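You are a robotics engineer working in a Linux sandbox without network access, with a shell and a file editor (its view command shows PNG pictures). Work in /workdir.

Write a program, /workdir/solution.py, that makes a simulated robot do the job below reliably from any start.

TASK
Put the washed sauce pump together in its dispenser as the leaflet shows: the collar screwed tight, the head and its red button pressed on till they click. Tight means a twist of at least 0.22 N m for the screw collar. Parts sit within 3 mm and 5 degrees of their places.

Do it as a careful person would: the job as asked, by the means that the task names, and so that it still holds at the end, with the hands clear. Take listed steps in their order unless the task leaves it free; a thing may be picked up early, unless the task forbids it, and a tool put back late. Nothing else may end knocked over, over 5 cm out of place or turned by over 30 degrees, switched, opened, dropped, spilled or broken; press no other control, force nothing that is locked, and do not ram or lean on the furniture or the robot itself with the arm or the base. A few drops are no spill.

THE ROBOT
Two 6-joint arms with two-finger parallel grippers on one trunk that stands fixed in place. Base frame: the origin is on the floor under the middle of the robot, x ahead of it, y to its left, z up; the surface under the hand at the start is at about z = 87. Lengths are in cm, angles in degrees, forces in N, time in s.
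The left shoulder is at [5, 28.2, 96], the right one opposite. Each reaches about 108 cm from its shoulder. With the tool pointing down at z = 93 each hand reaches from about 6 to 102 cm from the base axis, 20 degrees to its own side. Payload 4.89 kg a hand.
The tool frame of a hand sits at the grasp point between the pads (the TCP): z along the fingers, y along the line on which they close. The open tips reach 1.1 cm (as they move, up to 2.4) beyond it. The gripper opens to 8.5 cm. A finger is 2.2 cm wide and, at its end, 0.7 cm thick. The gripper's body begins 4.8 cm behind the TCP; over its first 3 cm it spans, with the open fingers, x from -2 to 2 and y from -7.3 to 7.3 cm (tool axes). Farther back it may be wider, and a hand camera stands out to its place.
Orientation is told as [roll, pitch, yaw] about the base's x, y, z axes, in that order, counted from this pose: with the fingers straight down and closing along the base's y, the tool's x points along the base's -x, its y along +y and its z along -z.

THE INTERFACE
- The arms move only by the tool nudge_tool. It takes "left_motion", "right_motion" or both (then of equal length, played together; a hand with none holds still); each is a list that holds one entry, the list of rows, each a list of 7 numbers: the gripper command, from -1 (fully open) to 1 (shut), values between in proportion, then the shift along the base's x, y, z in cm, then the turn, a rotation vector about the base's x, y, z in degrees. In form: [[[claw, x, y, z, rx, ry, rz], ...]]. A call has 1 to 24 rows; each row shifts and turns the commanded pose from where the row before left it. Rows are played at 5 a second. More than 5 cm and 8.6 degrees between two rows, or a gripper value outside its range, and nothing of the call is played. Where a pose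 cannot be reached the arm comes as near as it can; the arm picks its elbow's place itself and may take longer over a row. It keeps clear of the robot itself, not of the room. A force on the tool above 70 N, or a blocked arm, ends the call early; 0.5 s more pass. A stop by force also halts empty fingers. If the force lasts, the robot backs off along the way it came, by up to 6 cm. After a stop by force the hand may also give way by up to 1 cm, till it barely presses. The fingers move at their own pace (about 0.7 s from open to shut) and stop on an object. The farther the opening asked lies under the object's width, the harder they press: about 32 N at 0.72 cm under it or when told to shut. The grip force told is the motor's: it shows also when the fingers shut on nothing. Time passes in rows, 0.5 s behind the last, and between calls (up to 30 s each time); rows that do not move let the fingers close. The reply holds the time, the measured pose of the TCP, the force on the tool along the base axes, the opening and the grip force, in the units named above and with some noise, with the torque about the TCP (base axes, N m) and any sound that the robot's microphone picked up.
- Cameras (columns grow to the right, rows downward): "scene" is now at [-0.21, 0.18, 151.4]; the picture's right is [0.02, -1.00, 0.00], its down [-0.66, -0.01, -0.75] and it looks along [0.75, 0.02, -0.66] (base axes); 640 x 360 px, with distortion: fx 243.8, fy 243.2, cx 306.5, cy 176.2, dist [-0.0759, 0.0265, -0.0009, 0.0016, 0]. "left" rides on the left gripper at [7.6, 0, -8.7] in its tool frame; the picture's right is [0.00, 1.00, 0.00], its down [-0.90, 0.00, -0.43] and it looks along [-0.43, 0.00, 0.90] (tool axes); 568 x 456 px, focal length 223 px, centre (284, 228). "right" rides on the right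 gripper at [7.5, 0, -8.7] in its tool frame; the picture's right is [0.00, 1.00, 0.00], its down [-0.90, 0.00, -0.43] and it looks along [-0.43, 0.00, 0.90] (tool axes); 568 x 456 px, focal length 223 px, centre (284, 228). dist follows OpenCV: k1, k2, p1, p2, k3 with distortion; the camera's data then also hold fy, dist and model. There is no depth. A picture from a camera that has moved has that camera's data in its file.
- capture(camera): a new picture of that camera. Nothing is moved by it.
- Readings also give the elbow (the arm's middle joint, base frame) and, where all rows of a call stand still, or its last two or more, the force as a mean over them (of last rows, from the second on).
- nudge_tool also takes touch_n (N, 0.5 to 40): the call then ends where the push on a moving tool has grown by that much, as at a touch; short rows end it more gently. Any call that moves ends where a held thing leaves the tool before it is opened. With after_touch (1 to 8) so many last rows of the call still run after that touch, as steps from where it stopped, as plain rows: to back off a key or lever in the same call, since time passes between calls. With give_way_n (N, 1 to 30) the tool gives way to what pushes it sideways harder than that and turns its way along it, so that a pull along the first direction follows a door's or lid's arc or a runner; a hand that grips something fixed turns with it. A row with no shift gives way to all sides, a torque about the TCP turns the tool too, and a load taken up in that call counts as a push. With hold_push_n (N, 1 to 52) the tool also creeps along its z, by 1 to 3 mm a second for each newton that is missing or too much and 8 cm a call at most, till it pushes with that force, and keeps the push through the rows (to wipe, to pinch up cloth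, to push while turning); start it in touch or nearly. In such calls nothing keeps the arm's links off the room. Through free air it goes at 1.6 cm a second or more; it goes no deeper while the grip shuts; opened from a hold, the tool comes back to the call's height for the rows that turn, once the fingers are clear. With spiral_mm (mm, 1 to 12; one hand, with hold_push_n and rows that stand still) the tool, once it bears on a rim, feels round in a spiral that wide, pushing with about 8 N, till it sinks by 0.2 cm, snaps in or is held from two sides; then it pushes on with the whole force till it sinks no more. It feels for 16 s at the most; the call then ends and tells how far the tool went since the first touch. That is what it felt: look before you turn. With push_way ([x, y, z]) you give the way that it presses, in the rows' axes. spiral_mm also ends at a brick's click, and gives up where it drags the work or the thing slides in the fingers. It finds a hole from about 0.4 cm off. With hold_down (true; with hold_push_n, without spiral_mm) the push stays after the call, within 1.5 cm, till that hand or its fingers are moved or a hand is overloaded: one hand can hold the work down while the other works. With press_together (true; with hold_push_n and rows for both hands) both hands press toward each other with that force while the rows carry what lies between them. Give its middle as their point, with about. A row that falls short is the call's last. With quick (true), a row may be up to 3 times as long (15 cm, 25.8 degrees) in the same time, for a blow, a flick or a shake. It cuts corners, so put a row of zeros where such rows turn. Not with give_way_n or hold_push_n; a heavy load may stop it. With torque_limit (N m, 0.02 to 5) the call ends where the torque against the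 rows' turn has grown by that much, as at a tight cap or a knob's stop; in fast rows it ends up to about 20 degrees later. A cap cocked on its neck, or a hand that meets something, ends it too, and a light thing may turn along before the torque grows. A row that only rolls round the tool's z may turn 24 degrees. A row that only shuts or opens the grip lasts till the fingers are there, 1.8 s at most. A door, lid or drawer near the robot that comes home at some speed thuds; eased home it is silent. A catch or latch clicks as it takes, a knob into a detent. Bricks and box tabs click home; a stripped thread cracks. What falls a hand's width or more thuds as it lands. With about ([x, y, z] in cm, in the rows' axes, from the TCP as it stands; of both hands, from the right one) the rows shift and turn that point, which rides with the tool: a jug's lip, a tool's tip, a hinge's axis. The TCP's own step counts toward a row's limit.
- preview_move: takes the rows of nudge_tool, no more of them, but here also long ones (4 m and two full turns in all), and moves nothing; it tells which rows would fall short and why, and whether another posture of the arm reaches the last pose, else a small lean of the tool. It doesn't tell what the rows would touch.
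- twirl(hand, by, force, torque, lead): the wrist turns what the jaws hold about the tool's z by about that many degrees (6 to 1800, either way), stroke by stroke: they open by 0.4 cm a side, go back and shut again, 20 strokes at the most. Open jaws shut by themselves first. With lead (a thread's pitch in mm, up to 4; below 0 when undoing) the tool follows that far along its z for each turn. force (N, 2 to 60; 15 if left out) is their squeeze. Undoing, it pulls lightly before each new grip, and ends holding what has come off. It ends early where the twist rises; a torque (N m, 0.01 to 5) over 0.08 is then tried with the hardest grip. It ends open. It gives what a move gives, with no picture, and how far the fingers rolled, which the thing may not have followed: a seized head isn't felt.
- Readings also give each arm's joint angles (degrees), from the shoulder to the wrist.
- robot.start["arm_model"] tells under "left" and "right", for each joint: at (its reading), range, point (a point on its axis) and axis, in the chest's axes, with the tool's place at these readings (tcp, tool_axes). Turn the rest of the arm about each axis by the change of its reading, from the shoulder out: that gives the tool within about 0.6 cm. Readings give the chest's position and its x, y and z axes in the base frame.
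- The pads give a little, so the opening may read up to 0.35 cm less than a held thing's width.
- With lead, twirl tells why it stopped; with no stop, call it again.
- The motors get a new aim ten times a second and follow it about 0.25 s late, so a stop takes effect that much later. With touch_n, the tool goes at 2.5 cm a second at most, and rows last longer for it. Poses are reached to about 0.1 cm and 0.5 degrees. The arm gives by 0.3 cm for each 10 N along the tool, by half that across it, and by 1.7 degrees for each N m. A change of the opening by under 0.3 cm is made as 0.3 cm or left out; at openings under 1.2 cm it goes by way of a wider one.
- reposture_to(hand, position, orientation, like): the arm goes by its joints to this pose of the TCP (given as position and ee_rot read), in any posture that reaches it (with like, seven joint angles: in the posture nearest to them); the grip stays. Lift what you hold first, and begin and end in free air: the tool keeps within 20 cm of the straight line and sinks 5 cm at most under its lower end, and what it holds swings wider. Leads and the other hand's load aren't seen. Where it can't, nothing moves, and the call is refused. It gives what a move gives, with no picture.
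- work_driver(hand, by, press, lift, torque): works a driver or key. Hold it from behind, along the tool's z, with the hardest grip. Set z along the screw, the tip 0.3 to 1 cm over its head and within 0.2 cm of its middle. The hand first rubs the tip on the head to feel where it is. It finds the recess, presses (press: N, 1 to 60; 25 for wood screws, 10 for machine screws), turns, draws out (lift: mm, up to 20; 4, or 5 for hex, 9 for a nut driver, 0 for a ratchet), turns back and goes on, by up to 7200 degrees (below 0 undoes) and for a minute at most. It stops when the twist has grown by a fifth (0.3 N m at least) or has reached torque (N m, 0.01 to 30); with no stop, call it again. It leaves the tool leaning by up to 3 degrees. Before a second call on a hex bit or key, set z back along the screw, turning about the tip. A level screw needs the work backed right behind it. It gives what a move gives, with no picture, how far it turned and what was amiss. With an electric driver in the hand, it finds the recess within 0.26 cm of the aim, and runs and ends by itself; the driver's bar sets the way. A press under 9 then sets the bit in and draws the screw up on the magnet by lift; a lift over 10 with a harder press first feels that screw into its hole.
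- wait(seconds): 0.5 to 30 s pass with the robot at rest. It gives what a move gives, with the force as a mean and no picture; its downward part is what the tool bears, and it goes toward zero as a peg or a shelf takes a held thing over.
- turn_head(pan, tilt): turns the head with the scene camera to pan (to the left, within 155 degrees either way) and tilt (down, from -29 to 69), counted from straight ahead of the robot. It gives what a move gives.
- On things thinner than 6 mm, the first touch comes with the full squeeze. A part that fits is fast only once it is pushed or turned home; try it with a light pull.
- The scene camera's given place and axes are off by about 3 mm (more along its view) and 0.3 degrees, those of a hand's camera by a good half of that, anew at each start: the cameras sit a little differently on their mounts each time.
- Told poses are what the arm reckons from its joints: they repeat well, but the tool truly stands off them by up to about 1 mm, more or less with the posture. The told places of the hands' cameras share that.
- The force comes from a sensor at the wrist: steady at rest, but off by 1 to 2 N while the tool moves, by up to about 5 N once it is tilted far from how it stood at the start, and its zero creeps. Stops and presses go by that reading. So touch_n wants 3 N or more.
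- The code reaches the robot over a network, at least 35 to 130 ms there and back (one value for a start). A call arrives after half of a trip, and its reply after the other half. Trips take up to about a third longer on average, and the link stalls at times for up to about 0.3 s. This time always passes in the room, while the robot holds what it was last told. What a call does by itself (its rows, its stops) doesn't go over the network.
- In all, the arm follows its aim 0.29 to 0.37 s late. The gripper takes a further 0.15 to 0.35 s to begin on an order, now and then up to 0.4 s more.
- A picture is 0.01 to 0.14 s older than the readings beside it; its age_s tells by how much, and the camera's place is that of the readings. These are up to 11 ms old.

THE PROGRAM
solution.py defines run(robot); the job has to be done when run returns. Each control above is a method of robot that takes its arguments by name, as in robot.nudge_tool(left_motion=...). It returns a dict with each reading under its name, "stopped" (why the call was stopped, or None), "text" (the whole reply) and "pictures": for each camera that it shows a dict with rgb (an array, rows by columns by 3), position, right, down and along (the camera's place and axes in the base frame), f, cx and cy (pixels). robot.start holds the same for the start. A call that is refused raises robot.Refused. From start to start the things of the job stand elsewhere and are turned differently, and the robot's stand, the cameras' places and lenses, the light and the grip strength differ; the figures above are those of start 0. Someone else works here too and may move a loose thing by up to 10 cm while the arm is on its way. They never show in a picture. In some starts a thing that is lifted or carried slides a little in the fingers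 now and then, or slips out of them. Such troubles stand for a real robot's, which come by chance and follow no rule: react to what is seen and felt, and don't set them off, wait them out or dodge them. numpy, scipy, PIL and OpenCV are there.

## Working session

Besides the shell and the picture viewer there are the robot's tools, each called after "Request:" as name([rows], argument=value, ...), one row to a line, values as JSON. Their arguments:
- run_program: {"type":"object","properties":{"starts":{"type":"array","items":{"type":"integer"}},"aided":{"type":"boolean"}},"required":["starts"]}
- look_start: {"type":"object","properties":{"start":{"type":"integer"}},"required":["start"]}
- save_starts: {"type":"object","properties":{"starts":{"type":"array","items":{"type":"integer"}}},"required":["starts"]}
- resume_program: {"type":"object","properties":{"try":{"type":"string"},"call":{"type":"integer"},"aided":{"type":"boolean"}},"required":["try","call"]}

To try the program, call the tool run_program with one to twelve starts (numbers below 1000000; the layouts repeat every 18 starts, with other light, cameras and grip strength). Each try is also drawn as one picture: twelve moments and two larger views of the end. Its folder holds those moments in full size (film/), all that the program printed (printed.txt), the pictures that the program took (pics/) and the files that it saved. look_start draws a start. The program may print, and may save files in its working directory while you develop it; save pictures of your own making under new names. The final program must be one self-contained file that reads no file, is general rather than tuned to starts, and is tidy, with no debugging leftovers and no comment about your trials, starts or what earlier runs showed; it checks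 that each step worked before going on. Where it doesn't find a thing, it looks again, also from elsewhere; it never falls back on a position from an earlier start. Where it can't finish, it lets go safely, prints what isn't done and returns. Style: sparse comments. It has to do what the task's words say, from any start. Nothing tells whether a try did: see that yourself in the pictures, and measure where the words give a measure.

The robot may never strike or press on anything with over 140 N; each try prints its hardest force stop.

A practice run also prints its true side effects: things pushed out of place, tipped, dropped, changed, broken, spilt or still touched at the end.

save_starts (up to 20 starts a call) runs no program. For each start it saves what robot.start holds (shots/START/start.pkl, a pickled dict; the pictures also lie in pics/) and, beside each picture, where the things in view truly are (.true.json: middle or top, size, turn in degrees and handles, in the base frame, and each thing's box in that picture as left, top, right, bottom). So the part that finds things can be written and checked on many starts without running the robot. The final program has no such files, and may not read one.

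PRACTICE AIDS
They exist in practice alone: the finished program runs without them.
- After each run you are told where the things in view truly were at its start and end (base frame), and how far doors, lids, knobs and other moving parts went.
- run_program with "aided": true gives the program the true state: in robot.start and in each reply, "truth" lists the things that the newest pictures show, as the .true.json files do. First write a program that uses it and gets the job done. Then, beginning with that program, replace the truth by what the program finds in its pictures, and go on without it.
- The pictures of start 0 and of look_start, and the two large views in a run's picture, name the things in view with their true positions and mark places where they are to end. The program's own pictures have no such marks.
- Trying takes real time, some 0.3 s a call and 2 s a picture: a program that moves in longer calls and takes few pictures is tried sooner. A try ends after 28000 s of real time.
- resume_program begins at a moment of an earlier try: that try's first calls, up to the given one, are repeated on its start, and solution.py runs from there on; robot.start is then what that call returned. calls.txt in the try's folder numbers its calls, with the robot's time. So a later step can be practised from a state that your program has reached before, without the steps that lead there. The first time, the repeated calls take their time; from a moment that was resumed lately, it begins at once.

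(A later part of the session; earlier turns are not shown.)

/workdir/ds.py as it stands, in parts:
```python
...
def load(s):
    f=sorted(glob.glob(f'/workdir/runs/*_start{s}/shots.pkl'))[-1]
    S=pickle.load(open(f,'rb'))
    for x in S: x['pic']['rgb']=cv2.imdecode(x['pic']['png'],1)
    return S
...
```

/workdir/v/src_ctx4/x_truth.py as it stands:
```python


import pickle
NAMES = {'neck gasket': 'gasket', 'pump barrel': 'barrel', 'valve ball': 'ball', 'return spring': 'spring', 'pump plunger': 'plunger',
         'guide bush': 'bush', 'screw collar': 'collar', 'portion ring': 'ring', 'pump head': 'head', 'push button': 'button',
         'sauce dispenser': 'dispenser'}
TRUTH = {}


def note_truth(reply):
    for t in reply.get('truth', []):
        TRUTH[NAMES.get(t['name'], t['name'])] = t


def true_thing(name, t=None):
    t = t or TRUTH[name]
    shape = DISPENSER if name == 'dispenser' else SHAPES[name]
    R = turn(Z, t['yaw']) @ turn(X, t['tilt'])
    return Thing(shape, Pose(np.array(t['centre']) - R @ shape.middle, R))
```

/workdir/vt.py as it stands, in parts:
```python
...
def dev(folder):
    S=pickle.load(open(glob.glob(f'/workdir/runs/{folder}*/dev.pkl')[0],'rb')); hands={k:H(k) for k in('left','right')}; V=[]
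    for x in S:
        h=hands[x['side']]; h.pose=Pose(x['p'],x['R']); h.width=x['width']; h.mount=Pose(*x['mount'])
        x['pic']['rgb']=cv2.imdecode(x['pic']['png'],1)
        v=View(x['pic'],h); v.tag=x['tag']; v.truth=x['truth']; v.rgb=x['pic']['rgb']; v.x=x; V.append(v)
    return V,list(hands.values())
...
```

Request:
run_program(starts=[200,201,202,203,204,205,206,207,208,209,210,211], aided=false)

```text
start 200: the program ran to its end; ended at 945 s after 404 calls; force stops 0; side effects: none; picture: runs/029_start200/film.png
truly, at the start (base frame, cm): neck gasket middle [56.5, 5.5, 88.7], turned -90.0 degrees; pump barrel middle [65.0, 5.5, 92.7], turned -90.0 degrees; valve ball middle [69.7, 15.5, 88.6], turned -134.0 degrees; return spring middle [51.8, 14.0, 90.0], turned -130.0 degrees; pump plunger middle [65.0, -24.5, 92.5], turned -90.0 degrees; guide bush middle [68.5, -13.3, 88.7], turned 129.0 degrees; portion ring middle [72.4, -37.0, 87.6], turned 149.0 degrees; screw collar middle [58.1, -27.6, 90.1], turned -13.0 degrees; pump head middle [65.0, -33.7, 89.7], turned -90.0 degrees; push button middle [71.5, 0.3, 88.3], turned -21.0 degrees; sanitiser spray trigger middle [76.8, -43.7, 109.5], turned to -0.0 degrees (shut 0.0, open 20.0); sanitiser spray middle [80.0, -45.5, 100.5], turned -30.0 degrees; dish cloth middle [61.0, -64.5, 87.1], its own corners [[49.1, -52.7, 87.4], [49.1, -76.4, 87.2], [73.0, -76.4, 87.1], [73.0, -52.6, 87.3]], 100% lying open; washing-up liquid middle [93.0, -37.5, 98.2], turned -90.0 degrees; steel scourer middle [85.0, -27.5, 89.1]; detergent pump head middle [92.5, -27.5, 134.3], slid to -0.0 (shut 0.0, open 1.8)
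truly, at the end (base frame, cm): portion ring middle [56.0, -10.4, 102.9], turned 169.0 degrees; screw collar middle [56.1, -10.5, 100.0], turned -14.0 degrees; pump head middle [56.1, -13.1, 107.5], turned -89.0 degrees; push button middle [56.0, -10.4, 109.0], turned -87.0 degrees; dinner plate middle [61.0, 50.5, 88.2], turned -180.0 degrees; sanitiser spray trigger middle [76.8, -43.7, 109.5], turned to -0.0 degrees (shut 0.0, open 20.0); dish cloth middle [61.0, -64.5, 87.1], its own corners [[49.1, -52.7, 87.4], [49.1, -76.4, 87.2], [73.0, -76.4, 87.1], [73.0, -52.6, 87.3]], 100% lying open
truly, parts that move: sanitiser spray trigger turns from 0 (shut) to 20 (open) degrees: -0 at the start, -0 to -0 on the way, -0 at the end; detergent pump head slides from 0 (shut) to 18 (open) mm: -0 at the start, -0 to -0 on the way, -0 at the end
button: it sits badly in the fingers
  (call 346)
Done.

start 201: the program ran to its end; ended at 860 s after 383 calls; force stops 0; side effects: none; picture: runs/029_start201/film.png
truly, at the start (base frame, cm): neck gasket middle [56.5, 15.5, 88.7], turned -90.0 degrees; pump barrel middle [64.1, 12.4, 92.7], turned -35.0 degrees; valve ball middle [48.4, 28.1, 88.6], turned 116.0 degrees; return spring middle [61.2, 23.6, 90.0], turned 113.0 degrees; pump plunger middle [65.0, -14.5, 92.5], turned -90.0 degrees; guide bush middle [73.4, -17.5, 87.9], turned 66.0 degrees; portion ring middle [68.4, -33.7, 87.6], turned -86.0 degrees; screw collar middle [56.6, -12.0, 90.1], turned 116.0 degrees; pump head middle [57.8, -22.4, 89.3], turned 89.0 degrees; push button middle [50.5, 9.5, 88.5], turned -90.0 degrees; sanitiser spray trigger middle [76.8, -33.7, 109.5], turned to -0.0 degrees (shut 0.0, open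 20.0); sauce dispenser middle [56.0, -0.5, 93.4], turned -90.0 degrees; striped glass cloth middle [86.6, 39.8, 120.9], its own corners [[96.3, 43.2, 118.6], [91.8, 29.4, 119.2], [91.8, 30.2, 121.6], [73.7, 50.9, 122.2]], 25% lying open; sauce pump parts board middle [59.0, -0.5, 88.6], turned -90.0 degrees; sanitiser spray middle [80.0, -35.5, 100.5], turned -30.0 degrees; sauce pump leaflet middle [87.2, 8.2, 100.3], turned -92.0 degrees
truly, at the end (base frame, cm): pump plunger middle [56.0, -0.4, 102.5], turned -78.0 degrees; portion ring middle [56.0, -0.4, 102.9], turned -84.0 degrees; screw collar middle [56.0, -0.5, 100.0], turned 74.0 degrees; pump head middle [55.9, -3.1, 107.5], turned -91.0 degrees; push button middle [56.0, -0.4, 109.0], turned -97.0 degrees; dish cloth middle [61.0, -54.5, 87.1], its own corners [[49.1, -42.7, 87.4], [49.1, -66.4, 87.2], [72.9, -66.4, 87.1], [72.9, -42.6, 87.3]], 100% lying open; dinner plate middle [61.0, 60.5, 88.2], turned 180.0 degrees; sanitiser spray trigger middle [76.8, -33.7, 109.5], turned to -0.0 degrees (shut 0.0, open 20.0)
truly, parts that move: sanitiser spray trigger turns from 0 (shut) to 20 (open) degrees: -0 at the start, -0 to -0 on the way, -0 at the end
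Done.

start 202: the program ran to its end; ended at 440 s after 183 calls; force stops 0; side effects: pump plunger is still touched; picture: runs/029_start202/film.png
truly, at the start (base frame, cm): neck gasket middle [56.5, 15.5, 88.7], turned -90.0 degrees; pump barrel middle [65.0, 15.5, 92.7], turned -90.0 degrees; valve ball middle [61.8, 23.4, 88.6], turned 89.0 degrees; return spring middle [69.1, 23.7, 90.0], turned 104.0 degrees; pump plunger middle [65.0, -14.5, 92.5], turned -90.0 degrees; guide bush middle [67.5, 0.9, 88.7], turned -171.0 degrees; portion ring middle [61.8, -33.6, 87.6], turned -119.0 degrees; screw collar middle [70.0, -8.8, 90.1], turned 12.0 degrees; pump head middle [52.5, -20.7, 89.3], turned -40.0 degrees; push button middle [46.4, -4.6, 88.3], turned 179.0 degrees; sanitiser spray trigger middle [76.8, -33.7, 109.5], turned to -0.0 degrees (shut 0.0, open 20.0); sauce dispenser middle [56.0, -0.5, 93.4], turned -90.0 degrees; sauce pump parts board middle [59.0, -0.5, 88.6], turned -90.0 degrees; striped glass cloth middle [86.6, 39.8, 120.9], its own corners [[96.3, 43.2, 118.6], [91.8, 29.4, 119.2], [91.8, 30.2, 121.6], [73.7, 50.9, 122.2]], 25% lying open; sauce pump leaflet middle [86.1, 9.1, 100.3], turned -87.0 degrees; sanitiser spray middle [80.0, -35.5, 100.5], turned -30.0 degrees
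truly, at the end (base frame, cm): neck gasket middle [55.9, -0.5, 99.0], turned -110.0 degrees; pump barrel middle [56.0, -0.5, 95.9], turned -106.0 degrees; pump plunger middle [62.2, -1.2, 92.6], turned 1.0 degrees; guide bush middle [67.5, 0.9, 88.7], turned -171.0 degrees; portion ring middle [61.8, -33.6, 87.6], turned -119.0 degrees; screw collar middle [70.0, -8.8, 90.1], turned 12.0 degrees; pump head middle [52.5, -20.7, 89.3], turned -40.0 degrees; push button middle [46.4, -4.6, 88.3], turned 179.0 degrees; sauce pump parts board middle [59.0, -0.5, 88.6], turned -90.0 degrees; sauce dispenser middle [56.0, -0.5, 93.4], turned -90.0 degrees; sauce pump leaflet middle [86.1, 9.1, 100.3], turned -87.0 degrees; steel scourer middle [85.0, -17.5, 89.1]; dish cloth middle [61.0, -54.5, 87.1], its own corners [[49.1, -42.7, 87.4], [49.1, -66.4, 87.2], [72.9, -66.4, 87.1], [72.9, -42.6, 87.3]], 100% lying open; sanitiser spray trigger middle [76.8, -33.7, 109.5], turned to -0.0 degrees (shut 0.0, open 20.0); sanitiser spray middle [80.0, -35.5, 100.5], turned -30.0 degrees; washing-up liquid middle [93.0, -27.5, 98.2], turned -90.0 degrees
truly, parts that move: sanitiser spray trigger turns from 0 (shut) to 20 (open) degrees: -0 at the start, -0 to -0 on the way, -0 at the end
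plunger: it slipped out of the fingers
  (call 148)
plunger: there is no clear way for the arm
  (call 183)
plunger: there is no clear way for the arm
  (call 183)
plunger: there is no clear way for the arm
  (call 183)
plunger: there is no clear way for the arm
  (call 183)
plunger: there is no clear way for the arm
  (call 183)
plunger: there is no clear way for the arm
  (call 183)
plunger: there is no clear way for the arm
  (call 183)
plunger: there is no clear way for the arm
  (call 183)
plunger: there is no clear way for the arm
  (call 183)
plunger: there is no clear way for the arm
Not done: fit the plunger, fit the bush, fit the collar, screw the collar, fit the ring, fit the head, press the head, aim the head, fit the button, press the button, check the head, withdraw the hands

start 203: the program ran to its end; ended at 1031 s after 412 calls; force stops 0; side effects: none; picture: runs/029_start203/film.png
truly, at the start (base frame, cm): neck gasket middle [71.5, 5.5, 88.7], turned -90.0 degrees; pump barrel middle [77.7, 2.9, 92.7], turned -99.0 degrees; valve ball middle [63.3, 14.5, 88.6], turned -42.0 degrees; return spring middle [59.7, 5.8, 88.0], turned -90.0 degrees; pump plunger middle [80.0, -24.5, 92.5], turned -90.0 degrees; guide bush middle [89.9, -7.6, 87.9], turned -78.0 degrees; portion ring middle [66.4, -34.9, 88.4], turned -177.0 degrees; screw collar middle [68.4, -28.6, 90.1], turned 82.0 degrees; pump head middle [80.0, -33.7, 89.7], turned -90.0 degrees; push button middle [62.6, -0.9, 88.5], turned -119.0 degrees; sauce dispenser middle [71.0, -10.5, 93.4], turned -90.0 degrees; sauce pump parts board middle [74.0, -10.5, 88.6], turned -90.0 degrees
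truly, at the end (base frame, cm): pump barrel middle [71.0, -10.4, 95.9], turned -107.0 degrees; valve ball middle [71.0, -10.4, 92.2], turned -80.0 degrees; return spring middle [71.0, -10.5, 95.5], turned 98.0 degrees; pump plunger middle [71.1, -10.4, 102.5], turned -63.0 degrees; guide bush middle [71.1, -10.4, 100.9], turned 133.0 degrees; portion ring middle [71.1, -10.4, 102.9], turned -152.0 degrees; screw collar middle [71.1, -10.4, 100.0], turned 78.0 degrees; pump head middle [71.1, -13.1, 107.5], turned -90.0 degrees; push button middle [71.1, -10.4, 109.0], turned -108.0 degrees
truly, parts that move: sanitiser spray trigger turns from 0 (shut) to 20 (open) degrees: -0 at the start, -0 to -0 on the way, -0 at the end; detergent pump head slides from 0 (shut) to 18 (open) mm: -0 at the start, -0 to -0 on the way, -0 at the end
Done.

start 204: the program ran to its end; ended at 960 s after 403 calls; force stops 0; side effects: none; picture: runs/029_start204/film.png
truly, at the start (base frame, cm): neck gasket middle [66.5, 20.5, 88.7], turned -90.0 degrees; pump barrel middle [75.0, 20.5, 92.7], turned -90.0 degrees; valve ball middle [81.9, 23.6, 87.8], turned -90.0 degrees; return spring middle [69.2, 29.2, 90.0], turned 93.0 degrees; pump plunger middle [75.0, -9.5, 92.5], turned -90.0 degrees; guide bush middle [82.1, -10.6, 88.3], turned 98.0 degrees; portion ring middle [57.7, -25.2, 88.1], turned 108.0 degrees; screw collar middle [77.0, 9.3, 90.1], turned -97.0 degrees; pump head middle [57.9, -14.0, 89.3], turned 165.0 degrees; push button middle [60.5, 14.5, 88.5], turned -90.0 degrees; sauce dispenser middle [66.0, 4.5, 93.4], turned -90.0 degrees; sauce pump parts board middle [69.0, 4.5, 88.6], turned -90.0 degrees
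truly, at the end (base frame, cm): portion ring middle [66.0, 4.4, 102.9], turned -153.0 degrees; screw collar middle [66.0, 4.5, 100.0], turned -118.0 degrees; pump head middle [66.0, 1.8, 107.5], turned -92.0 degrees; push button middle [66.1, 4.5, 109.0], turned -78.0 degrees
truly, parts that move: sanitiser spray trigger turns from 0 (shut) to 20 (open) degrees: -0 at the start, -0 to -0 on the way, -0 at the end; detergent pump head slides from 0 (shut) to 18 (open) mm: -0 at the start, -0 to -0 on the way, -0 at the end
Done.

start 205: the program ran to its end; ended at 876 s after 373 calls; force stops 0; side effects: none; picture: runs/029_start205/film.png
truly, at the start (base frame, cm): neck gasket middle [56.5, 5.5, 88.7], turned -90.0 degrees; pump barrel middle [63.2, 2.8, 92.7], turned 105.0 degrees; valve ball middle [57.4, 16.6, 88.6], turned -31.0 degrees; return spring middle [48.9, 2.5, 90.0], turned -112.0 degrees; pump plunger middle [65.0, -24.5, 92.5], turned -90.0 degrees; guide bush middle [69.5, -5.1, 88.7], turned -18.0 degrees; portion ring middle [71.5, -36.5, 88.2], turned 13.0 degrees; screw collar middle [74.8, -29.2, 89.3], turned -168.0 degrees; pump head middle [49.4, -22.7, 89.3], turned 103.0 degrees; push button middle [46.5, -5.2, 88.3], turned 62.0 degrees; sauce dispenser middle [56.0, -10.5, 93.4], turned -90.0 degrees; sauce pump parts board middle [59.0, -10.5, 88.6], turned -90.0 degrees; sanitiser spray trigger middle [76.8, -43.7, 109.5], turned to -0.0 degrees (shut 0.0, open 20.0); sauce pump leaflet middle [86.4, -0.1, 100.3], turned -96.0 degrees
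truly, at the end (base frame, cm): pump barrel middle [56.0, -10.5, 95.9], turned 91.0 degrees; valve ball middle [56.0, -10.6, 92.2], turned -107.0 degrees; return spring middle [56.0, -10.5, 95.5], turned -113.0 degrees; pump plunger middle [56.0, -10.5, 102.5], turned -73.0 degrees; guide bush middle [56.0, -10.5, 100.9], turned -43.0 degrees; portion ring middle [56.1, -10.5, 102.9], turned 59.0 degrees; screw collar middle [56.0, -10.5, 100.0], turned -165.0 degrees; pump head middle [56.0, -13.1, 107.5], turned -90.0 degrees; push button middle [56.0, -10.5, 109.0], turned 68.0 degrees; dinner plate middle [61.0, 50.5, 88.2], turned -180.0 degrees; sanitiser spray trigger middle [76.8, -43.7, 109.5], turned to -0.0 degrees (shut 0.0, open 20.0); dish cloth middle [61.0, -64.5, 87.1], its own corners [[49.1, -52.7, 87.4], [49.1, -76.4, 87.2], [73.0, -76.4, 87.1], [73.0, -52.6, 87.3]], 100% lying open
truly, parts that move: sanitiser spray trigger turns from 0 (shut) to 20 (open) degrees: -0 at the start, -0 to -0 on the way, -0 at the end
Done.

start 206: the program ran to its end; ended at 853 s after 376 calls; force stops 0; side effects: none; picture: runs/029_start206/film.png
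truly, at the start (base frame, cm): neck gasket middle [56.5, 15.5, 88.7], turned -90.0 degrees; pump barrel middle [65.8, 8.4, 92.7], turned -79.0 degrees; valve ball middle [69.3, 21.1, 88.6], turned 14.0 degrees; return spring middle [68.7, 13.6, 90.0], turned 174.0 degrees; pump plunger middle [65.0, -14.5, 92.5], turned -90.0 degrees; guide bush middle [70.5, -20.2, 88.7], turned 75.0 degrees; portion ring middle [67.9, -33.7, 87.6], turned -86.0 degrees; screw collar middle [70.4, -9.8, 90.1], turned 86.0 degrees; pump head middle [53.3, -18.0, 89.3], turned -22.0 degrees; push button middle [46.2, -2.1, 88.2], turned 156.0 degrees; sanitiser spray trigger middle [76.8, -33.7, 109.5], turned to -0.0 degrees (shut 0.0, open 20.0); sauce dispenser middle [56.0, -0.5, 93.4], turned -90.0 degrees; sauce pump parts board middle [59.0, -0.5, 88.6], turned -90.0 degrees; striped glass cloth middle [86.6, 39.8, 120.9], its own corners [[96.3, 43.2, 118.6], [91.8, 29.4, 119.2], [91.8, 30.2, 121.6], [73.7, 50.9, 122.2]], 25% lying open; sanitiser spray middle [80.0, -35.5, 100.5], turned -30.0 degrees; sauce pump leaflet middle [85.8, 8.1, 100.3], turned -90.0 degrees
truly, at the end (base frame, cm): pump barrel middle [56.0, -0.4, 95.9], turned -86.0 degrees; valve ball middle [56.0, -0.4, 92.2], turned -25.0 degrees; return spring middle [56.0, -0.5, 95.5], turned 166.0 degrees; pump plunger middle [56.1, -0.4, 102.5], turned -75.0 degrees; guide bush middle [56.0, -0.4, 100.9], turned 95.0 degrees; portion ring middle [56.1, -0.4, 102.9], turned -56.0 degrees; screw collar middle [56.1, -0.5, 100.0], turned 88.0 degrees; pump head middle [56.0, -3.1, 107.5], turned -90.0 degrees; push button middle [56.0, -0.4, 109.0], turned 153.0 degrees; dish cloth middle [61.0, -54.5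, 87.1], its own corners [[49.1, -42.7, 87.4], [49.1, -66.4, 87.2], [72.9, -66.4, 87.1], [72.9, -42.6, 87.3]], 100% lying open; dinner plate middle [61.0, 60.5, 88.2], turned 180.0 degrees; sanitiser spray trigger middle [76.8, -33.7, 109.5], turned to -0.0 degrees (shut 0.0, open 20.0)
truly, parts that move: sanitiser spray trigger turns from 0 (shut) to 20 (open) degrees: -0 at the start, -0 to -0 on the way, -0 at the end
Done.

start 207: the program ran to its end; ended at 462 s after 203 calls; force stops 0; side effects: none; picture: runs/029_start207/film.png
truly, at the start (base frame, cm): neck gasket middle [56.5, 20.5, 88.7], turned -90.0 degrees; pump barrel middle [65.0, 20.5, 92.7], turned -90.0 degrees; valve ball middle [61.0, 29.7, 88.6], turned -9.0 degrees; return spring middle [69.7, 17.8, 90.0], turned 6.0 degrees; pump plunger middle [65.0, -9.5, 92.5], turned -90.0 degrees; guide bush middle [69.8, 2.0, 88.7], turned -91.0 degrees; portion ring middle [62.5, -29.2, 87.6], turned -136.0 degrees; screw collar middle [58.2, -16.1, 90.1], turned -161.0 degrees; pump head middle [47.9, -11.0, 89.3], turned 84.0 degrees; push button middle [48.9, 17.1, 88.5], turned 158.0 degrees; sanitiser spray trigger middle [76.8, -28.7, 109.5], turned to -0.0 degrees (shut 0.0, open 20.0); sauce dispenser middle [56.0, 4.5, 93.4], turned -90.0 degrees; sanitiser spray middle [80.0, -30.5, 100.5], turned -30.0 degrees; sauce pump parts board middle [59.0, 4.5, 88.6], turned -90.0 degrees; dish cloth middle [61.0, -49.5, 87.1], its own corners [[49.1, -37.7, 87.4], [49.1, -61.4, 87.2], [72.9, -61.4, 87.1], [72.9, -37.6, 87.3]], 100% lying open
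truly, at the end (base frame, cm): pump barrel middle [56.0, 4.5, 95.9], turned -106.0 degrees; return spring middle [69.7, 17.8, 90.0], turned 6.0 degrees; pump plunger middle [65.0, -9.5, 92.5], turned -90.0 degrees; guide bush middle [69.8, 2.0, 88.7], turned -91.0 degrees; portion ring middle [62.5, -29.2, 87.6], turned -136.0 degrees; screw collar middle [58.2, -16.1, 90.1], turned -161.0 degrees; pump head middle [47.9, -11.0, 89.3], turned 84.0 degrees; push button middle [48.9, 17.1, 88.5], turned 158.0 degrees; dish cloth middle [61.0, -49.5, 87.1], its own corners [[49.1, -37.7, 87.4], [49.1, -61.4, 87.2], [72.9, -61.4, 87.1], [72.9, -37.6, 87.3]], 100% lying open; dinner plate middle [61.0, 65.5, 88.2], turned 180.0 degrees; sanitiser spray trigger middle [76.8, -28.7, 109.5], turned to -0.0 degrees (shut 0.0, open 20.0)
truly, parts that move: sanitiser spray trigger turns from 0 (shut) to 20 (open) degrees: -0 at the start, -0 to -0 on the way, -0 at the end
spring: it is no longer where it was seen
  (call 112)
spring: it is no longer where it was seen
  (call 134)
spring: it is no longer where it was seen
  (call 156)
spring: it is no longer where it was seen
  (call 178)
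spring: it is no longer where it was seen
  (call 200)
Not done: fit the spring, fit the plunger, fit the bush, fit the collar, screw the collar, fit the ring, fit the head, press the head, aim the head, fit the button, press the button, check the head

start 208: the program ran to its end; ended at 878 s after 396 calls; force stops 0; side effects: none; picture: runs/029_start208/film.png
truly, at the start (base frame, cm): neck gasket middle [66.5, 5.5, 88.7], turned -90.0 degrees; pump barrel middle [75.0, 5.5, 92.7], turned -90.0 degrees; valve ball middle [68.2, 11.6, 88.6], turned 104.0 degrees; return spring middle [61.7, 7.6, 90.0], turned 170.0 degrees; pump plunger middle [75.0, -24.5, 92.5], turned -90.0 degrees; guide bush middle [76.7, -2.9, 88.7], turned 59.0 degrees; portion ring middle [66.5, -36.7, 88.4], turned -90.0 degrees; screw collar middle [77.8, -11.1, 90.1], turned -129.0 degrees; pump head middle [79.3, -34.5, 89.3], turned -35.0 degrees; push button middle [60.5, -0.5, 88.5], turned -90.0 degrees; sauce dispenser middle [66.0, -10.5, 93.4], turned -90.0 degrees
truly, at the end (base frame, cm): pump barrel middle [66.0, -10.5, 95.9], turned -99.0 degrees; valve ball middle [66.0, -10.5, 92.2], turned -105.0 degrees; return spring middle [66.1, -10.4, 95.5], turned 160.0 degrees; pump plunger middle [66.1, -10.5, 102.5], turned 121.0 degrees; guide bush middle [66.1, -10.5, 100.9], turned 4.0 degrees; portion ring middle [66.1, -10.5, 102.9], turned -70.0 degrees; screw collar middle [66.1, -10.4, 100.0], turned -156.0 degrees; pump head middle [66.0, -13.1, 107.5], turned -91.0 degrees; push button middle [66.1, -10.5, 109.0], turned -38.0 degrees
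truly, parts that move: sanitiser spray trigger turns from 0 (shut) to 20 (open) degrees: -0 at the start, -0 to -0 on the way, -0 at the end; detergent pump head slides from 0 (shut) to 18 (open) mm: -0 at the start, -0 to -0 on the way, -0 at the end
ring: it is no longer where it was seen
  (call 267)
Done.

start 209: the program ran to its end; ended at 887 s after 387 calls; force stops 0; side effects: none; picture: runs/029_start209/film.png
truly, at the start (base frame, cm): neck gasket middle [61.5, 15.5, 88.7], turned -90.0 degrees; pump barrel middle [68.3, 12.5, 92.7], turned -32.0 degrees; valve ball middle [59.7, 30.7, 87.8], turned -53.0 degrees; return spring middle [55.8, 17.9, 90.0], turned -143.0 degrees; pump plunger middle [70.0, -14.5, 92.5], turned -90.0 degrees; guide bush middle [79.6, -17.1, 87.9], turned 10.0 degrees; portion ring middle [70.6, -34.0, 87.6], turned -32.0 degrees; screw collar middle [61.5, -19.3, 90.1], turned -90.0 degrees; pump head middle [74.9, -23.2, 89.2], turned -4.0 degrees; push button middle [54.1, 8.4, 88.5], turned 14.0 degrees; sanitiser spray middle [85.0, -35.5, 100.5], turned -30.0 degrees; sauce dispenser middle [61.0, -0.5, 93.4], turned -90.0 degrees; dish cloth middle [66.0, -54.5, 87.1], its own corners [[54.1, -42.7, 87.4], [54.1, -66.4, 87.2], [77.9, -66.4, 87.1], [77.9, -42.6, 87.3]], 100% lying open; sauce pump parts board middle [64.0, -0.5, 88.6], turned -90.0 degrees; steel scourer middle [90.0, -17.5, 89.1]
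truly, at the end (base frame, cm): portion ring middle [60.9, -0.5, 102.9], turned 8.0 degrees; screw collar middle [61.0, -0.5, 100.0], turned -87.0 degrees; pump head middle [60.9, -3.2, 107.5], turned -90.0 degrees; push button middle [60.9, -0.5, 109.0], turned 5.0 degrees; dish cloth middle [66.0, -54.5, 87.1], its own corners [[54.1, -42.7, 87.4], [54.1, -66.4, 87.2], [77.9, -66.4, 87.1], [77.9, -42.6, 87.3]], 100% lying open; dinner plate middle [66.0, 60.5, 88.2], turned 180.0 degrees
truly, parts that move: sanitiser spray trigger turns from 0 (shut) to 20 (open) degrees: -0 at the start, -0 to -0 on the way, -0 at the end; detergent pump head slides from 0 (shut) to 18 (open) mm: -0 at the start, -0 to -0 on the way, -0 at the end
Done.

start 210: the program ran to its end; ended at 959 s after 410 calls; force stops 0; side effects: none; picture: runs/029_start210/film.png
truly, at the start (base frame, cm): neck gasket middle [56.5, 20.5, 88.7], turned -90.0 degrees; pump barrel middle [65.0, 20.5, 92.7], turned -90.0 degrees; valve ball middle [69.5, 26.0, 88.6], turned -163.0 degrees; return spring middle [62.3, 29.5, 90.0], turned -164.0 degrees; pump plunger middle [65.0, -9.5, 92.5], turned -90.0 degrees; guide bush middle [67.7, -4.5, 88.7], turned 23.0 degrees; portion ring middle [63.3, -29.8, 87.6], turned 45.0 degrees; screw collar middle [72.0, -12.1, 89.9], turned -173.0 degrees; pump head middle [47.1, -10.2, 89.3], turned 126.0 degrees; push button middle [66.7, 14.0, 88.5], turned -132.0 degrees; sanitiser spray trigger middle [76.8, -28.7, 109.5], turned to -0.0 degrees (shut 0.0, open 20.0); sauce dispenser middle [56.0, 4.5, 93.4], turned -90.0 degrees; sanitiser spray middle [80.0, -30.5, 100.5], turned -30.0 degrees; sauce pump parts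 board middle [59.0, 4.5, 88.6], turned -90.0 degrees; striped glass cloth middle [86.6, 44.8, 120.9], its own corners [[96.3, 48.2, 118.6], [91.8, 34.4, 119.2], [91.8, 35.2, 121.6], [73.7, 55.9, 122.2]], 25% lying open; sauce pump leaflet middle [84.7, 15.1, 100.3], turned -84.0 degrees
truly, at the end (base frame, cm): pump plunger middle [56.0, 4.4, 102.5], turned 137.0 degrees; portion ring middle [56.0, 4.4, 102.9], turned 72.0 degrees; screw collar middle [56.0, 4.5, 100.0], turned -145.0 degrees; pump head middle [56.0, 1.8, 107.5], turned -91.0 degrees; push button middle [56.0, 4.4, 109.0], turned 13.0 degrees; dish cloth middle [61.0, -49.5, 87.1], its own corners [[49.1, -37.7, 87.4], [49.1, -61.4, 87.2], [72.9, -61.4, 87.1], [72.9, -37.6, 87.3]], 100% lying open; dinner plate middle [61.0, 65.5, 88.2], turned 180.0 degrees; sanitiser spray trigger middle [76.8, -28.7, 109.5], turned to -0.0 degrees (shut 0.0, open 20.0)
truly, parts that move: sanitiser spray trigger turns from 0 (shut) to 20 (open) degrees: -0 at the start, -0 to -0 on the way, -0 at the end
button: it is no longer where it was seen
  (call 347)
Done.

start 211: the program ran to its end; ended at 913 s after 390 calls; force stops 0; side effects: none; picture: runs/029_start211/film.png
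truly, at the start (base frame, cm): neck gasket middle [66.5, 25.5, 88.7], turned -90.0 degrees; pump barrel middle [75.0, 25.5, 92.7], turned -90.0 degrees; valve ball middle [84.6, 28.4, 87.8], turned 62.0 degrees; return spring middle [79.3, 36.1, 90.0], turned -47.0 degrees; pump plunger middle [75.0, -4.5, 92.5], turned -90.0 degrees; guide bush middle [80.0, -1.6, 88.7], turned -99.0 degrees; portion ring middle [74.6, -28.4, 87.6], turned -16.0 degrees; screw collar middle [66.8, -1.5, 90.1], turned -19.0 degrees; pump head middle [83.4, -12.5, 88.5], turned 75.0 degrees; push button middle [60.5, 19.5, 88.5], turned -90.0 degrees; sauce dispenser middle [66.0, 9.5, 93.4], turned -90.0 degrees; sauce pump parts board middle [69.0, 9.5, 88.6], turned -90.0 degrees
truly, at the end (base frame, cm): pump plunger middle [66.0, 9.6, 102.5], turned -80.0 degrees; portion ring middle [66.0, 9.6, 102.9], turned 14.0 degrees; screw collar middle [66.0, 9.6, 100.0], turned -72.0 degrees; pump head middle [66.0, 6.9, 107.5], turned -90.0 degrees; push button middle [65.9, 9.6, 109.0], turned -78.0 degrees
truly, parts that move: sanitiser spray trigger turns from 0 (shut) to 20 (open) degrees: -0 at the start, -0 to -0 on the way, -0 at the end; detergent pump head slides from 0 (shut) to 18 (open) mm: -0 at the start, -0 to -0 on the way, -0 at the end
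Done.
```

```bash
cd /workdir && grep -n "" runs/029_start202/log.txt | sed -n '/== fit plunger/,$p' | cut -c1-230 | head -90
```

```text
129:== fit plunger call 128
130:  plan plunger right cost 0.02 final True lean 0/0 open 3.20 hold [0.   0.   9.65]
131:      129 t300 go>park l [ 38.06  48.06 120.07] [-0. -0. 35.] w 3.01 F [-0.4  0.2 -0.5] Tz 0.03  
132:      130 t306 circle>go r [ 53.48  -7.22 109.67] [  0.   0. 122.] w 8.51 F [ 0.2 -0.5  0.4] Tz -0.01  
133:      131 t308 circle>go r [ 56.07  -0.48 107.97] [ -0.   0. 143.] w 8.51 F [-0.2 -0.1  0.3] Tz -0.01  
134:      133 t312 circle>go r [ 56.1   -0.49 107.94] [-0. -0. 28.] w 8.51 F [0.1 0.6 0.7] Tz 0.0  
135:      135 t317 circle>go r [ 56.12  -0.46 107.93] [  0.  -0. -87.] w 8.51 F [0.1 0.3 0.6] Tz -0.01  
136:  dispenser [56.   -0.47 87.78] 
137:      137 t319 circle>go r [ 64.95 -14.62 102.59] [  -0.    0. -102.] w 8.51 F [0.1 0.5 0.3] Tz 0.01  
138:      139 t324 circle>go r [ 64.97 -14.58 102.58] [ 0.  0. 13.] w 8.51 F [ 0.4  0.4 -0.3] Tz -0.01  
139:      141 t328 circle>go r [ 65.   -14.57 102.58] [  0.  -0. 128.] w 8.51 F [-0.1  0.4  0.2] Tz -0.01  
140:  track plunger True [ 64.98 -14.48  92.5 ] 0.6 
141:  plan plunger right cost 0.00 final True lean 0/0 open 3.20 hold [0.   0.   9.65]
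142:      143 t333 close_in>go r [ 64.98 -14.45 101.87] [-0. -0. 14.] w 3.23 F [0.4 0.1 0.4] Tz 0.01  
143:      145 t337 fit>pick_up r [ 65.01 -14.43  97.59] [-0. -0. 14.] w 3.23 F [-0.1 -0.1  0.7] Tz 0.0  
144:      146 t338 pick_up>grip r [ 65.01 -14.43  97.59] [ 0.  0. 14.] w 1.22 F [0.2 0.2 0.5] Tz -0.01  
145:      147 t340 fit>pick_up r [ 65.01 -14.43 101.54] [ 0.  0. 14.] w 1.22 F [-0.1  0.1 -0.9] Tz -0.01  
146:      148 t344 line_up>go r [ 59.38  -5.77 113.26] [-0.  0. 24.] w 0.48 F [ 0.6 -0.2  0.6] Tz 0.0 stopped in row 16 (right hand): the held thing left the tool; the commanded pose is now the measured one ['heard: thud']
147:  TROUBLE it slipped out of the fingers
148:  RECOVER plunger  148
149:      149 t345 let_go>grip r [ 59.38  -5.79 113.26] [-0.  0. 24.] w 1.34 F [ 0.6 -0.1 -0.1] Tz -0.01  
150:      150 t347 recover>let_go r [ 59.41  -5.79 117.76] [-0.  0. 24.] w 1.34 F [ 0.2  0.2 -0.2] Tz -0.03  
151:      151 t352 circle>go r [ 59.4   -5.76 110.94] [  0.   0. 138.] w 8.51 F [0.  0.2 0.9] Tz 0.0  
152:      153 t356 circle>go r [ 59.41  -5.77 110.96] [-0.  0. 22.] w 8.51 F [0.  0.  0.6] Tz 0.01  
153:      155 t361 circle>go r [ 59.42  -5.75 110.96] [  0.  -0. -93.] w 8.51 F [-0.2 -0.4  0.2] Tz 0.0  
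154:  search plunger [ 59.38  -5.77 111.  ] True [62.26 -1.16 88.87] 0.46 
155:      157 t363 circle>go r [ 65.22  -1.19 101.83] [  0.  -0. -91.] w 8.51 F [0.1 0.3 0.4] Tz -0.01  
156:      159 t369 circle>go r [ 62.34  -1.16 101.9 ] [ 0.  0. 25.] w 8.51 F [0.2 0.1 0.4] Tz -0.01  
157:      161 t374 circle>go r [ 62.38  -1.19 101.86] [ -0.  -0. 140.] w 8.51 F [0.  0.2 0.2] Tz 0.0  
158:  track plunger True [62.28 -1.13 88.75] 0.45 
159:  plan plunger left cost 5.88 final True lean 52/40 open 2.40 hold [ 0.17  1.82 10.42]
160:      163 t385 go>park r [ 43.19 -37.9  116.24] [ 0. -0. 10.] w 8.51 F [0.1 0.6 0.1] Tz 0.0  
161:      164 t388 go>park r [ 38.03 -47.92 120.12] [  0.   0. -34.] w 8.51 F [0.2 0.5 0.3] Tz -0.01  
162:      165 t393 circle>go l [ 53.34   6.53 109.76] [   0.   -0. -122.] w 8.48 F [-1.6  0.1 -0.6] Tz 0.03  
163:      166 t395 circle>go l [ 55.97  -0.44 108.02] [  -0.   -0. -143.] w 8.48 F [-1.   0.4 -0.3] Tz 0.02  
164:      168 t400 circle>go l [ 55.99  -0.39 108.05] [  0.   0. -29.] w 8.48 F [-1.1  0.5 -0.9] Tz 0.04  
165:      170 t404 circle>go l [ 56.01  -0.39 108.08] [ 0.  0. 86.] w 8.48 F [-1.6  0.1 -0.8] Tz 0.03  
166:  dispenser [56.09 -0.51 87.78] 
167:      172 t407 circle>go l [ 65.23  -1.17 101.67] [ 0. -0. 90.] w 8.48 F [-0.8  0.9 -0.3] Tz 0.04  
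168:      174 t412 circle>go l [62.31 -4.07 98.77] [ -0.   0. -29.] w 8.48 F [-0.7  0.2 -0.4] Tz 0.04  
169:      176 t418 circle>go l [ 62.33   1.92 101.73] [  -0.    0. -140.] w 8.48 F [-1.   0.   0.2] Tz 0.03  
170:  track plunger True [62.33 -1.12 88.71] 0.5 
171:  plan plunger left cost 5.97 final True lean 53/40 open 2.40 hold [ 0.15  1.82 10.42]
172:      178 t429 close_in>go l [ 63.62   6.53 101.27] [-35.  22.  18.] w 2.4 F [-1.2 -0.8 -0.9] Tz 0.09  
173:      179 t432 close_in>go l [64.1   7.98 93.03] [ 0. 53. 80.] w 2.4 F [-1.1 -0.8 -1. ] Tz 0.1  
174:      181 t436 fit>pick_up l [63.33  4.54 90.34] [ 0. 53. 79.] w 2.4 F [-1.   0.  -0.6] Tz 0.1  
175:      182 t438 pick_up>grip l [63.34  4.54 90.33] [ 0. 53. 79.] w 1.22 F [-0.8  0.1 -0.4] Tz 0.1  
176:      183 t440 fit>pick_up l [63.3   4.55 94.32] [ 0. 53. 79.] w 1.22 F [-0.6 -0.2 -1.8] Tz 0.04  
177:  TROUBLE there is no clear way for the arm
178:  RECOVER plunger  183
179:  TROUBLE there is no clear way for the arm
180:  RECOVER plunger  183
181:  TROUBLE there is no clear way for the arm
182:  RECOVER plunger  183
183:  TROUBLE there is no clear way for the arm
184:  RECOVER plunger  183
185:  TROUBLE there is no clear way for the arm
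186:== withdraw plunger call 183
187:  RECOVER plunger  183
188:  TROUBLE there is no clear way for the arm
189:  RECOVER plunger  183
190:  TROUBLE there is no clear way for the arm
191:  RECOVER plunger  183
192:  TROUBLE there is no clear way for the arm
193:  RECOVER plunger  183
194:  TROUBLE there is no clear way for the arm
195:  RECOVER plunger  183
196:  TROUBLE there is no clear way for the arm
```

```bash
cd /workdir && grep -v "^      " runs/029_start207/log.txt | cut -c1-230 | head -90
```

```text
== locate parts call 0
  dispenser [55.87  4.66 87.8 ] 
  search gasket [57.33  4.81 87.8 ] True [56.55 20.46 88.71] 0.63 
  search bush [57.33  4.81 87.8 ] True [69.78  1.99 88.7 ] 0.61 
  search ring [57.33  4.81 87.8 ] True [ 62.52 -29.15  87.6 ] 0.71 
  search button [57.33  4.81 87.8 ] True [48.93 17.09 88.48] 0.65 
  search plunger [57.33  4.81 87.8 ] True [64.97 -9.43 92.5 ] 0.51 
  search collar [57.33  4.81 87.8 ] True [ 58.16 -16.05  90.05] 0.64 
  search barrel [57.33  4.81 87.8 ] True [65.03 20.44 92.7 ] 0.64 
  search head [57.33  4.81 87.8 ] True [ 47.85 -10.89  89.35] 0.54 
  search spring [57.33  4.81 87.8 ] True [69.7  17.69 90.05] 0.3 
  search ball [57.33  4.81 87.8 ] True [61.13 29.67 88.57] 0.39 
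== fit gasket call 26
  plan gasket left cost 0.03 final True lean 0/0 open 2.05 hold [0.41 1.52 2.92]
  dispenser [56.04  4.46 87.8 ] 
  track gasket True [56.55 20.47 88.7 ] 0.57 
  plan gasket left cost 0.04 final True lean 0/0 open 2.05 hold [0.41 1.52 2.92]
  load gasket m 0.49>0.53 before  after  w 1.21 disp 0.53
  STOP gasket -0.15
  dispenser [56.06  4.45 87.8 ] 
  sits gasket True [-0.04 -0.01 -0.09] tilt 0.3 yaw -1.7 | 
== fit barrel call 58
  plan barrel left cost 0.01 final True lean 0/0 open 5.30 hold [ 0.    0.   11.29]
  track barrel True [65.06 20.46 92.7 ] 0.63 
  plan barrel left cost 0.02 final True lean 0/0 open 5.30 hold [ 0.    0.   11.29]
  load barrel m 0.48>0.51 before  after  w 3.2 disp 0.51
  STOP barrel -0.04
  dispenser [56.05  4.44 87.8 ] 
  sits barrel True [-0.17 -0.03  0.01] tilt 0.8 yaw 1.8 | 
== fit ball call 84
  plan ball left cost 0.04 final True lean 0/0 open 3.60 hold [0.   0.   2.74]
  track ball True [61.07 29.62 88.57] 0.28 
  plan ball left cost 0.04 final True lean 0/0 open 3.60 hold [0.   0.   2.74]
  load ball m 0.08>0.14 before  after  w 1.6 disp 0.54
  STOP ball 0.64
  sits ball True None | 
== fit spring call 104
  plan spring left cost 0.02 final True lean 0/0 open 4.10 hold [0.   0.   5.63]
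  track spring True [69.8  17.75 90.05] 0.21 
  plan spring left cost 0.02 final True lean 0/0 open 4.10 hold [0.   0.   5.63]
  TROUBLE it is no longer where it was seen
  RECOVER spring  112
  search spring [ 69.8   17.75 111.  ] True [69.89 17.67 90.05] 0.15 
  track spring True [69.77 17.63 90.05] 0.21 
  plan spring left cost 0.01 final True lean 0/0 open 4.10 hold [0.   0.   5.63]
  track spring True [69.76 17.7  90.05] 0.22 
  plan spring left cost 0.02 final True lean 0/0 open 4.10 hold [0.   0.   5.63]
  TROUBLE it is no longer where it was seen
  RECOVER spring  134
  search spring [ 69.76  17.7  111.  ] True [70.22 17.53 90.05] 0.21 
  track spring True [69.78 17.67 90.05] 0.2 
  plan spring left cost 0.02 final True lean 0/0 open 4.10 hold [0.   0.   5.63]
  track spring True [69.77 17.73 90.05] 0.2 
  plan spring left cost 0.02 final True lean 0/0 open 4.10 hold [0.   0.   5.63]
  TROUBLE it is no longer where it was seen
  RECOVER spring  156
  search spring [ 69.77  17.73 111.  ] True [70.21 17.51 90.05] 0.23 
  track spring True [69.77 17.64 90.05] 0.23 
  plan spring left cost 0.02 final True lean 0/0 open 4.10 hold [0.   0.   5.63]
  track spring True [69.79 17.74 90.05] 0.21 
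  plan spring left cost 0.02 final True lean 0/0 open 4.10 hold [0.   0.   5.63]
  TROUBLE it is no longer where it was seen
  RECOVER spring  178
  search spring [ 69.79  17.74 111.  ] True [70.22 17.57 90.05] 0.2 
  track spring True [69.77 17.65 90.05] 0.22 
  plan spring left cost 0.02 final True lean 0/0 open 4.10 hold [0.   0.   5.63]
  track spring True [69.79 17.67 90.05] 0.22 
  plan spring left cost 0.01 final True lean 0/0 open 4.10 hold [0.   0.   5.63]
  TROUBLE it is no longer where it was seen
== withdraw spring call 200
  RECOVER spring  200
```

View /workdir/runs/029_start202/film.png

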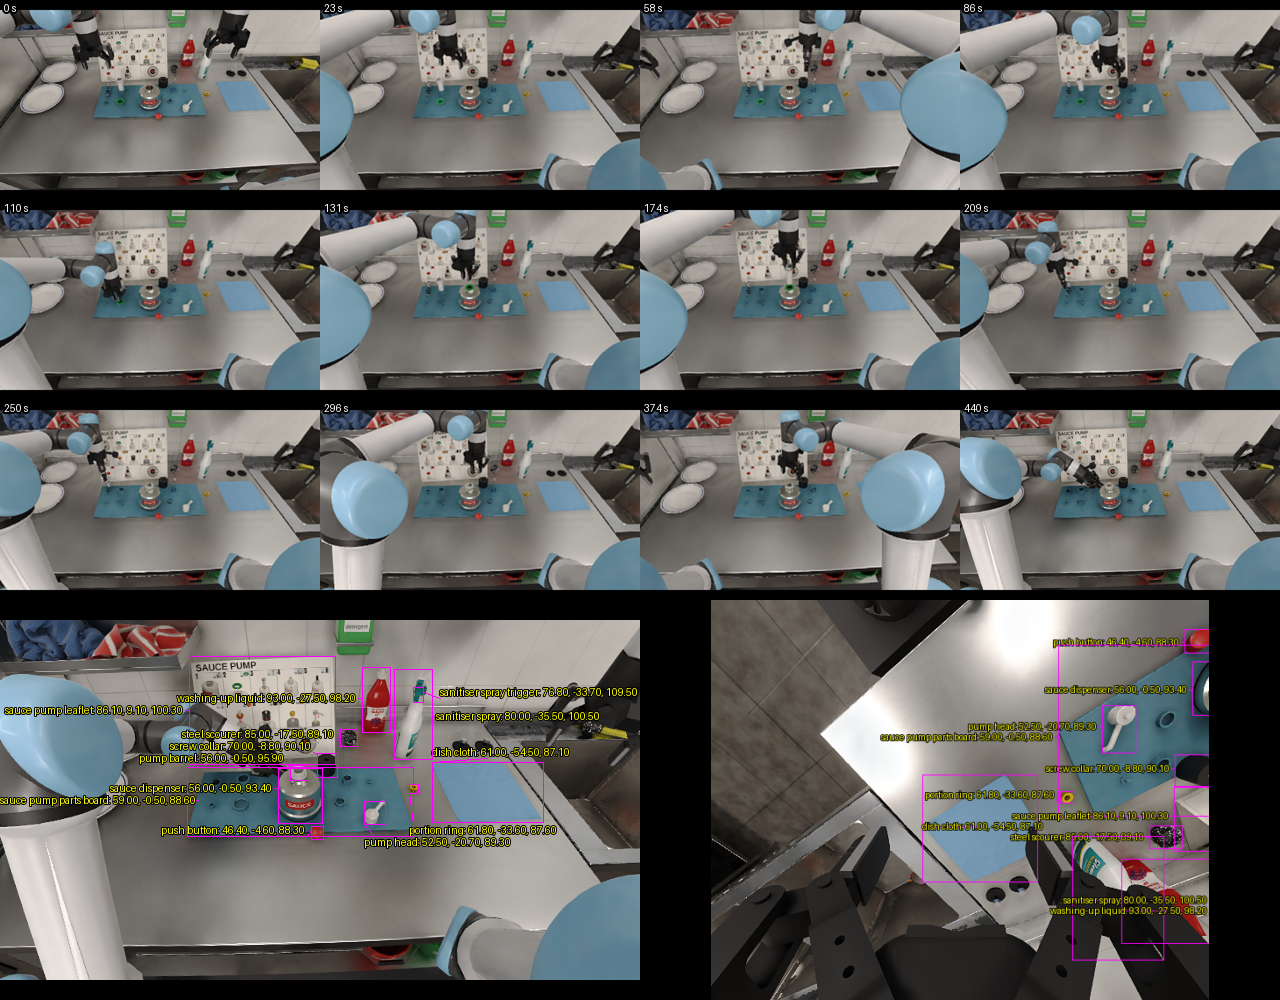

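```bash
cd /workdir && cat vt.py; ls runs/029_start202; python3 - <<'EOF'
import pickle
S=pickle.load(open('/workdir/runs/029_start202/dev.pkl','rb'))
print([(s['call'],s['why'],s['side']) for s in S][-12:])
EOF
```

```text
import sys,time,pickle,glob
src=''.join(open(f'/workdir/src/{f}').read() for f in ('a_geometry.py','b_parts.py','c_vision.py','d_motion.py','e_scene.py','f_plan.py','g_job.py','x_truth.py'))
exec(compile(src,'src','exec'))
DEBUG=False
from ds import load,grid,out
np.set_printoptions(precision=2,suppress=True,linewidth=170)
STARTS=[0,1,2,5,6,7,11,12,13,14,15,17]
class H:
    def __init__(s,side): s.side=side; s.mount=Pose()
def views(s,cal=True):
    S=load(s); hands={k:H(k) for k in('left','right')}; V=[]
    if cal:
        try:
            for k,m in pickle.load(open(f'/workdir/v/mount{s}.pkl','rb')).items(): hands[k].mount=Pose(*m)
        except FileNotFoundError: pass
    for x in S:
        h=hands[x['side']]; h.pose=Pose(x['p'],x['R']); h.width=x['width']
        v=View(x['pic'],h); v.tag=x['tag']; v.truth=x['truth']; v.rgb=x['pic']['rgb']; V.append(v)
    return V,list(hands.values())
def crop(v,things,centre,half,sc=6,others=(),dots=True):
    c=np.round(v.project(centre)).astype(int)
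    M=np.array([[sc,0,(half-c[0])*sc+(sc-1)/2],[0,sc,(half-c[1])*sc+(sc-1)/2]],float)
    im=cv2.warpAffine(v.rgb,M,(2*half*sc,2*half*sc),flags=cv2.INTER_CUBIC)
    for t in things if dots else ():
        e=Edges(t,v,[o for o in list(things)+list(others) if o is not t],most=2000)
        for p,o in zip(v.project(t.pose@e.points),e.outer):
            q=M@[*p,1]; cv2.circle(im,(int(round(q[0])),int(round(q[1]))),1,(255,0,255) if o else (0,255,255),-1)
    return im[::-1,::-1]
def scene(s):
    V,hands=views(s,False); D=pickle.load(open(f'/workdir/v/scene{s}.pkl','rb')); sc=Scene()
    for h in hands: h.mount=Pose(*D['mount'][h.side])
    for t,p in zip((sc.board,sc.dispenser,sc.sheet),D['fix']): t.pose=Pose(*p)
    sc.loose={n:Thing(SHAPES[n],Pose(*p)) for n,p in D['loose'].items()}
    return V,hands,sc
def dev(folder):
    S=pickle.load(open(glob.glob(f'/workdir/runs/{folder}*/dev.pkl')[0],'rb')); hands={k:H(k) for k in('left','right')}; V=[]
    for x in S:
        h=hands[x['side']]; h.pose=Pose(x['p'],x['R']); h.width=x['width']; h.mount=Pose(*x['mount'])
        x['pic']['rgb']=cv2.imdecode(x['pic']['png'],1)
        v=View(x['pic'],h); v.tag=x['tag']; v.truth=x['truth']; v.rgb=x['pic']['rgb']; v.x=x; V.append(v)
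    return V,list(hands.values())
def state(folder,hands,call=None):
    fs=sorted(glob.glob(f'/workdir/runs/{folder}*/state*.pkl'))
    f=fs[0] if call is None else [f for f in fs if int(f[-7:-4])<=call][-1]
    D=pickle.load(open(f,'rb')); sc=Scene()
    for h,m in zip(hands,D['mount']): h.mount=Pose(*m)
    for t,p in zip((sc.board,sc.dispenser,sc.sheet),D['fix']): t.pose=Pose(*p)
    sc.loose={n:Thing(SHAPES[n],Pose(*p)) for n,p in D['loose'].items()}
    sc.fitted={n:Thing(SHAPES[n],Pose(*p)) for n,p in D['fitted'].items()}
    return sc
def mkview(x):
    h=H(x['side']); h.pose=Pose(x['p'],x['R']); h.width=x['width']; h.mount=Pose(*x['mount'])
    pic=dict(x['pic']); pic['rgb']=cv2.imdecode(pic['png'],1)
    v=View(pic,h); v.tag=x['tag']; v.truth=x['truth']; v.rgb=pic['rgb']; v.x=x; return v
calls.txt
dev.pkl
film
film.png
log.txt
pics
printed.txt
solution.py
state000.pkl
state026.pkl
state059.pkl
state085.pkl
state105.pkl
state128.pkl
state148.pkl
state183.pkl
[(154, 'search', 'right'), (156, 'search', 'right'), (158, 'track', 'right'), (160, 'track', 'right'), (162, 'track', 'right'), (167, 'inspect', 'left'), (169, 'inspect', 'left'), (171, 'inspect', 'left'), (173, 'track', 'left'), (175, 'track', 'left'), (177, 'track', 'left'), (180, 'close_in', 'left')]
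```

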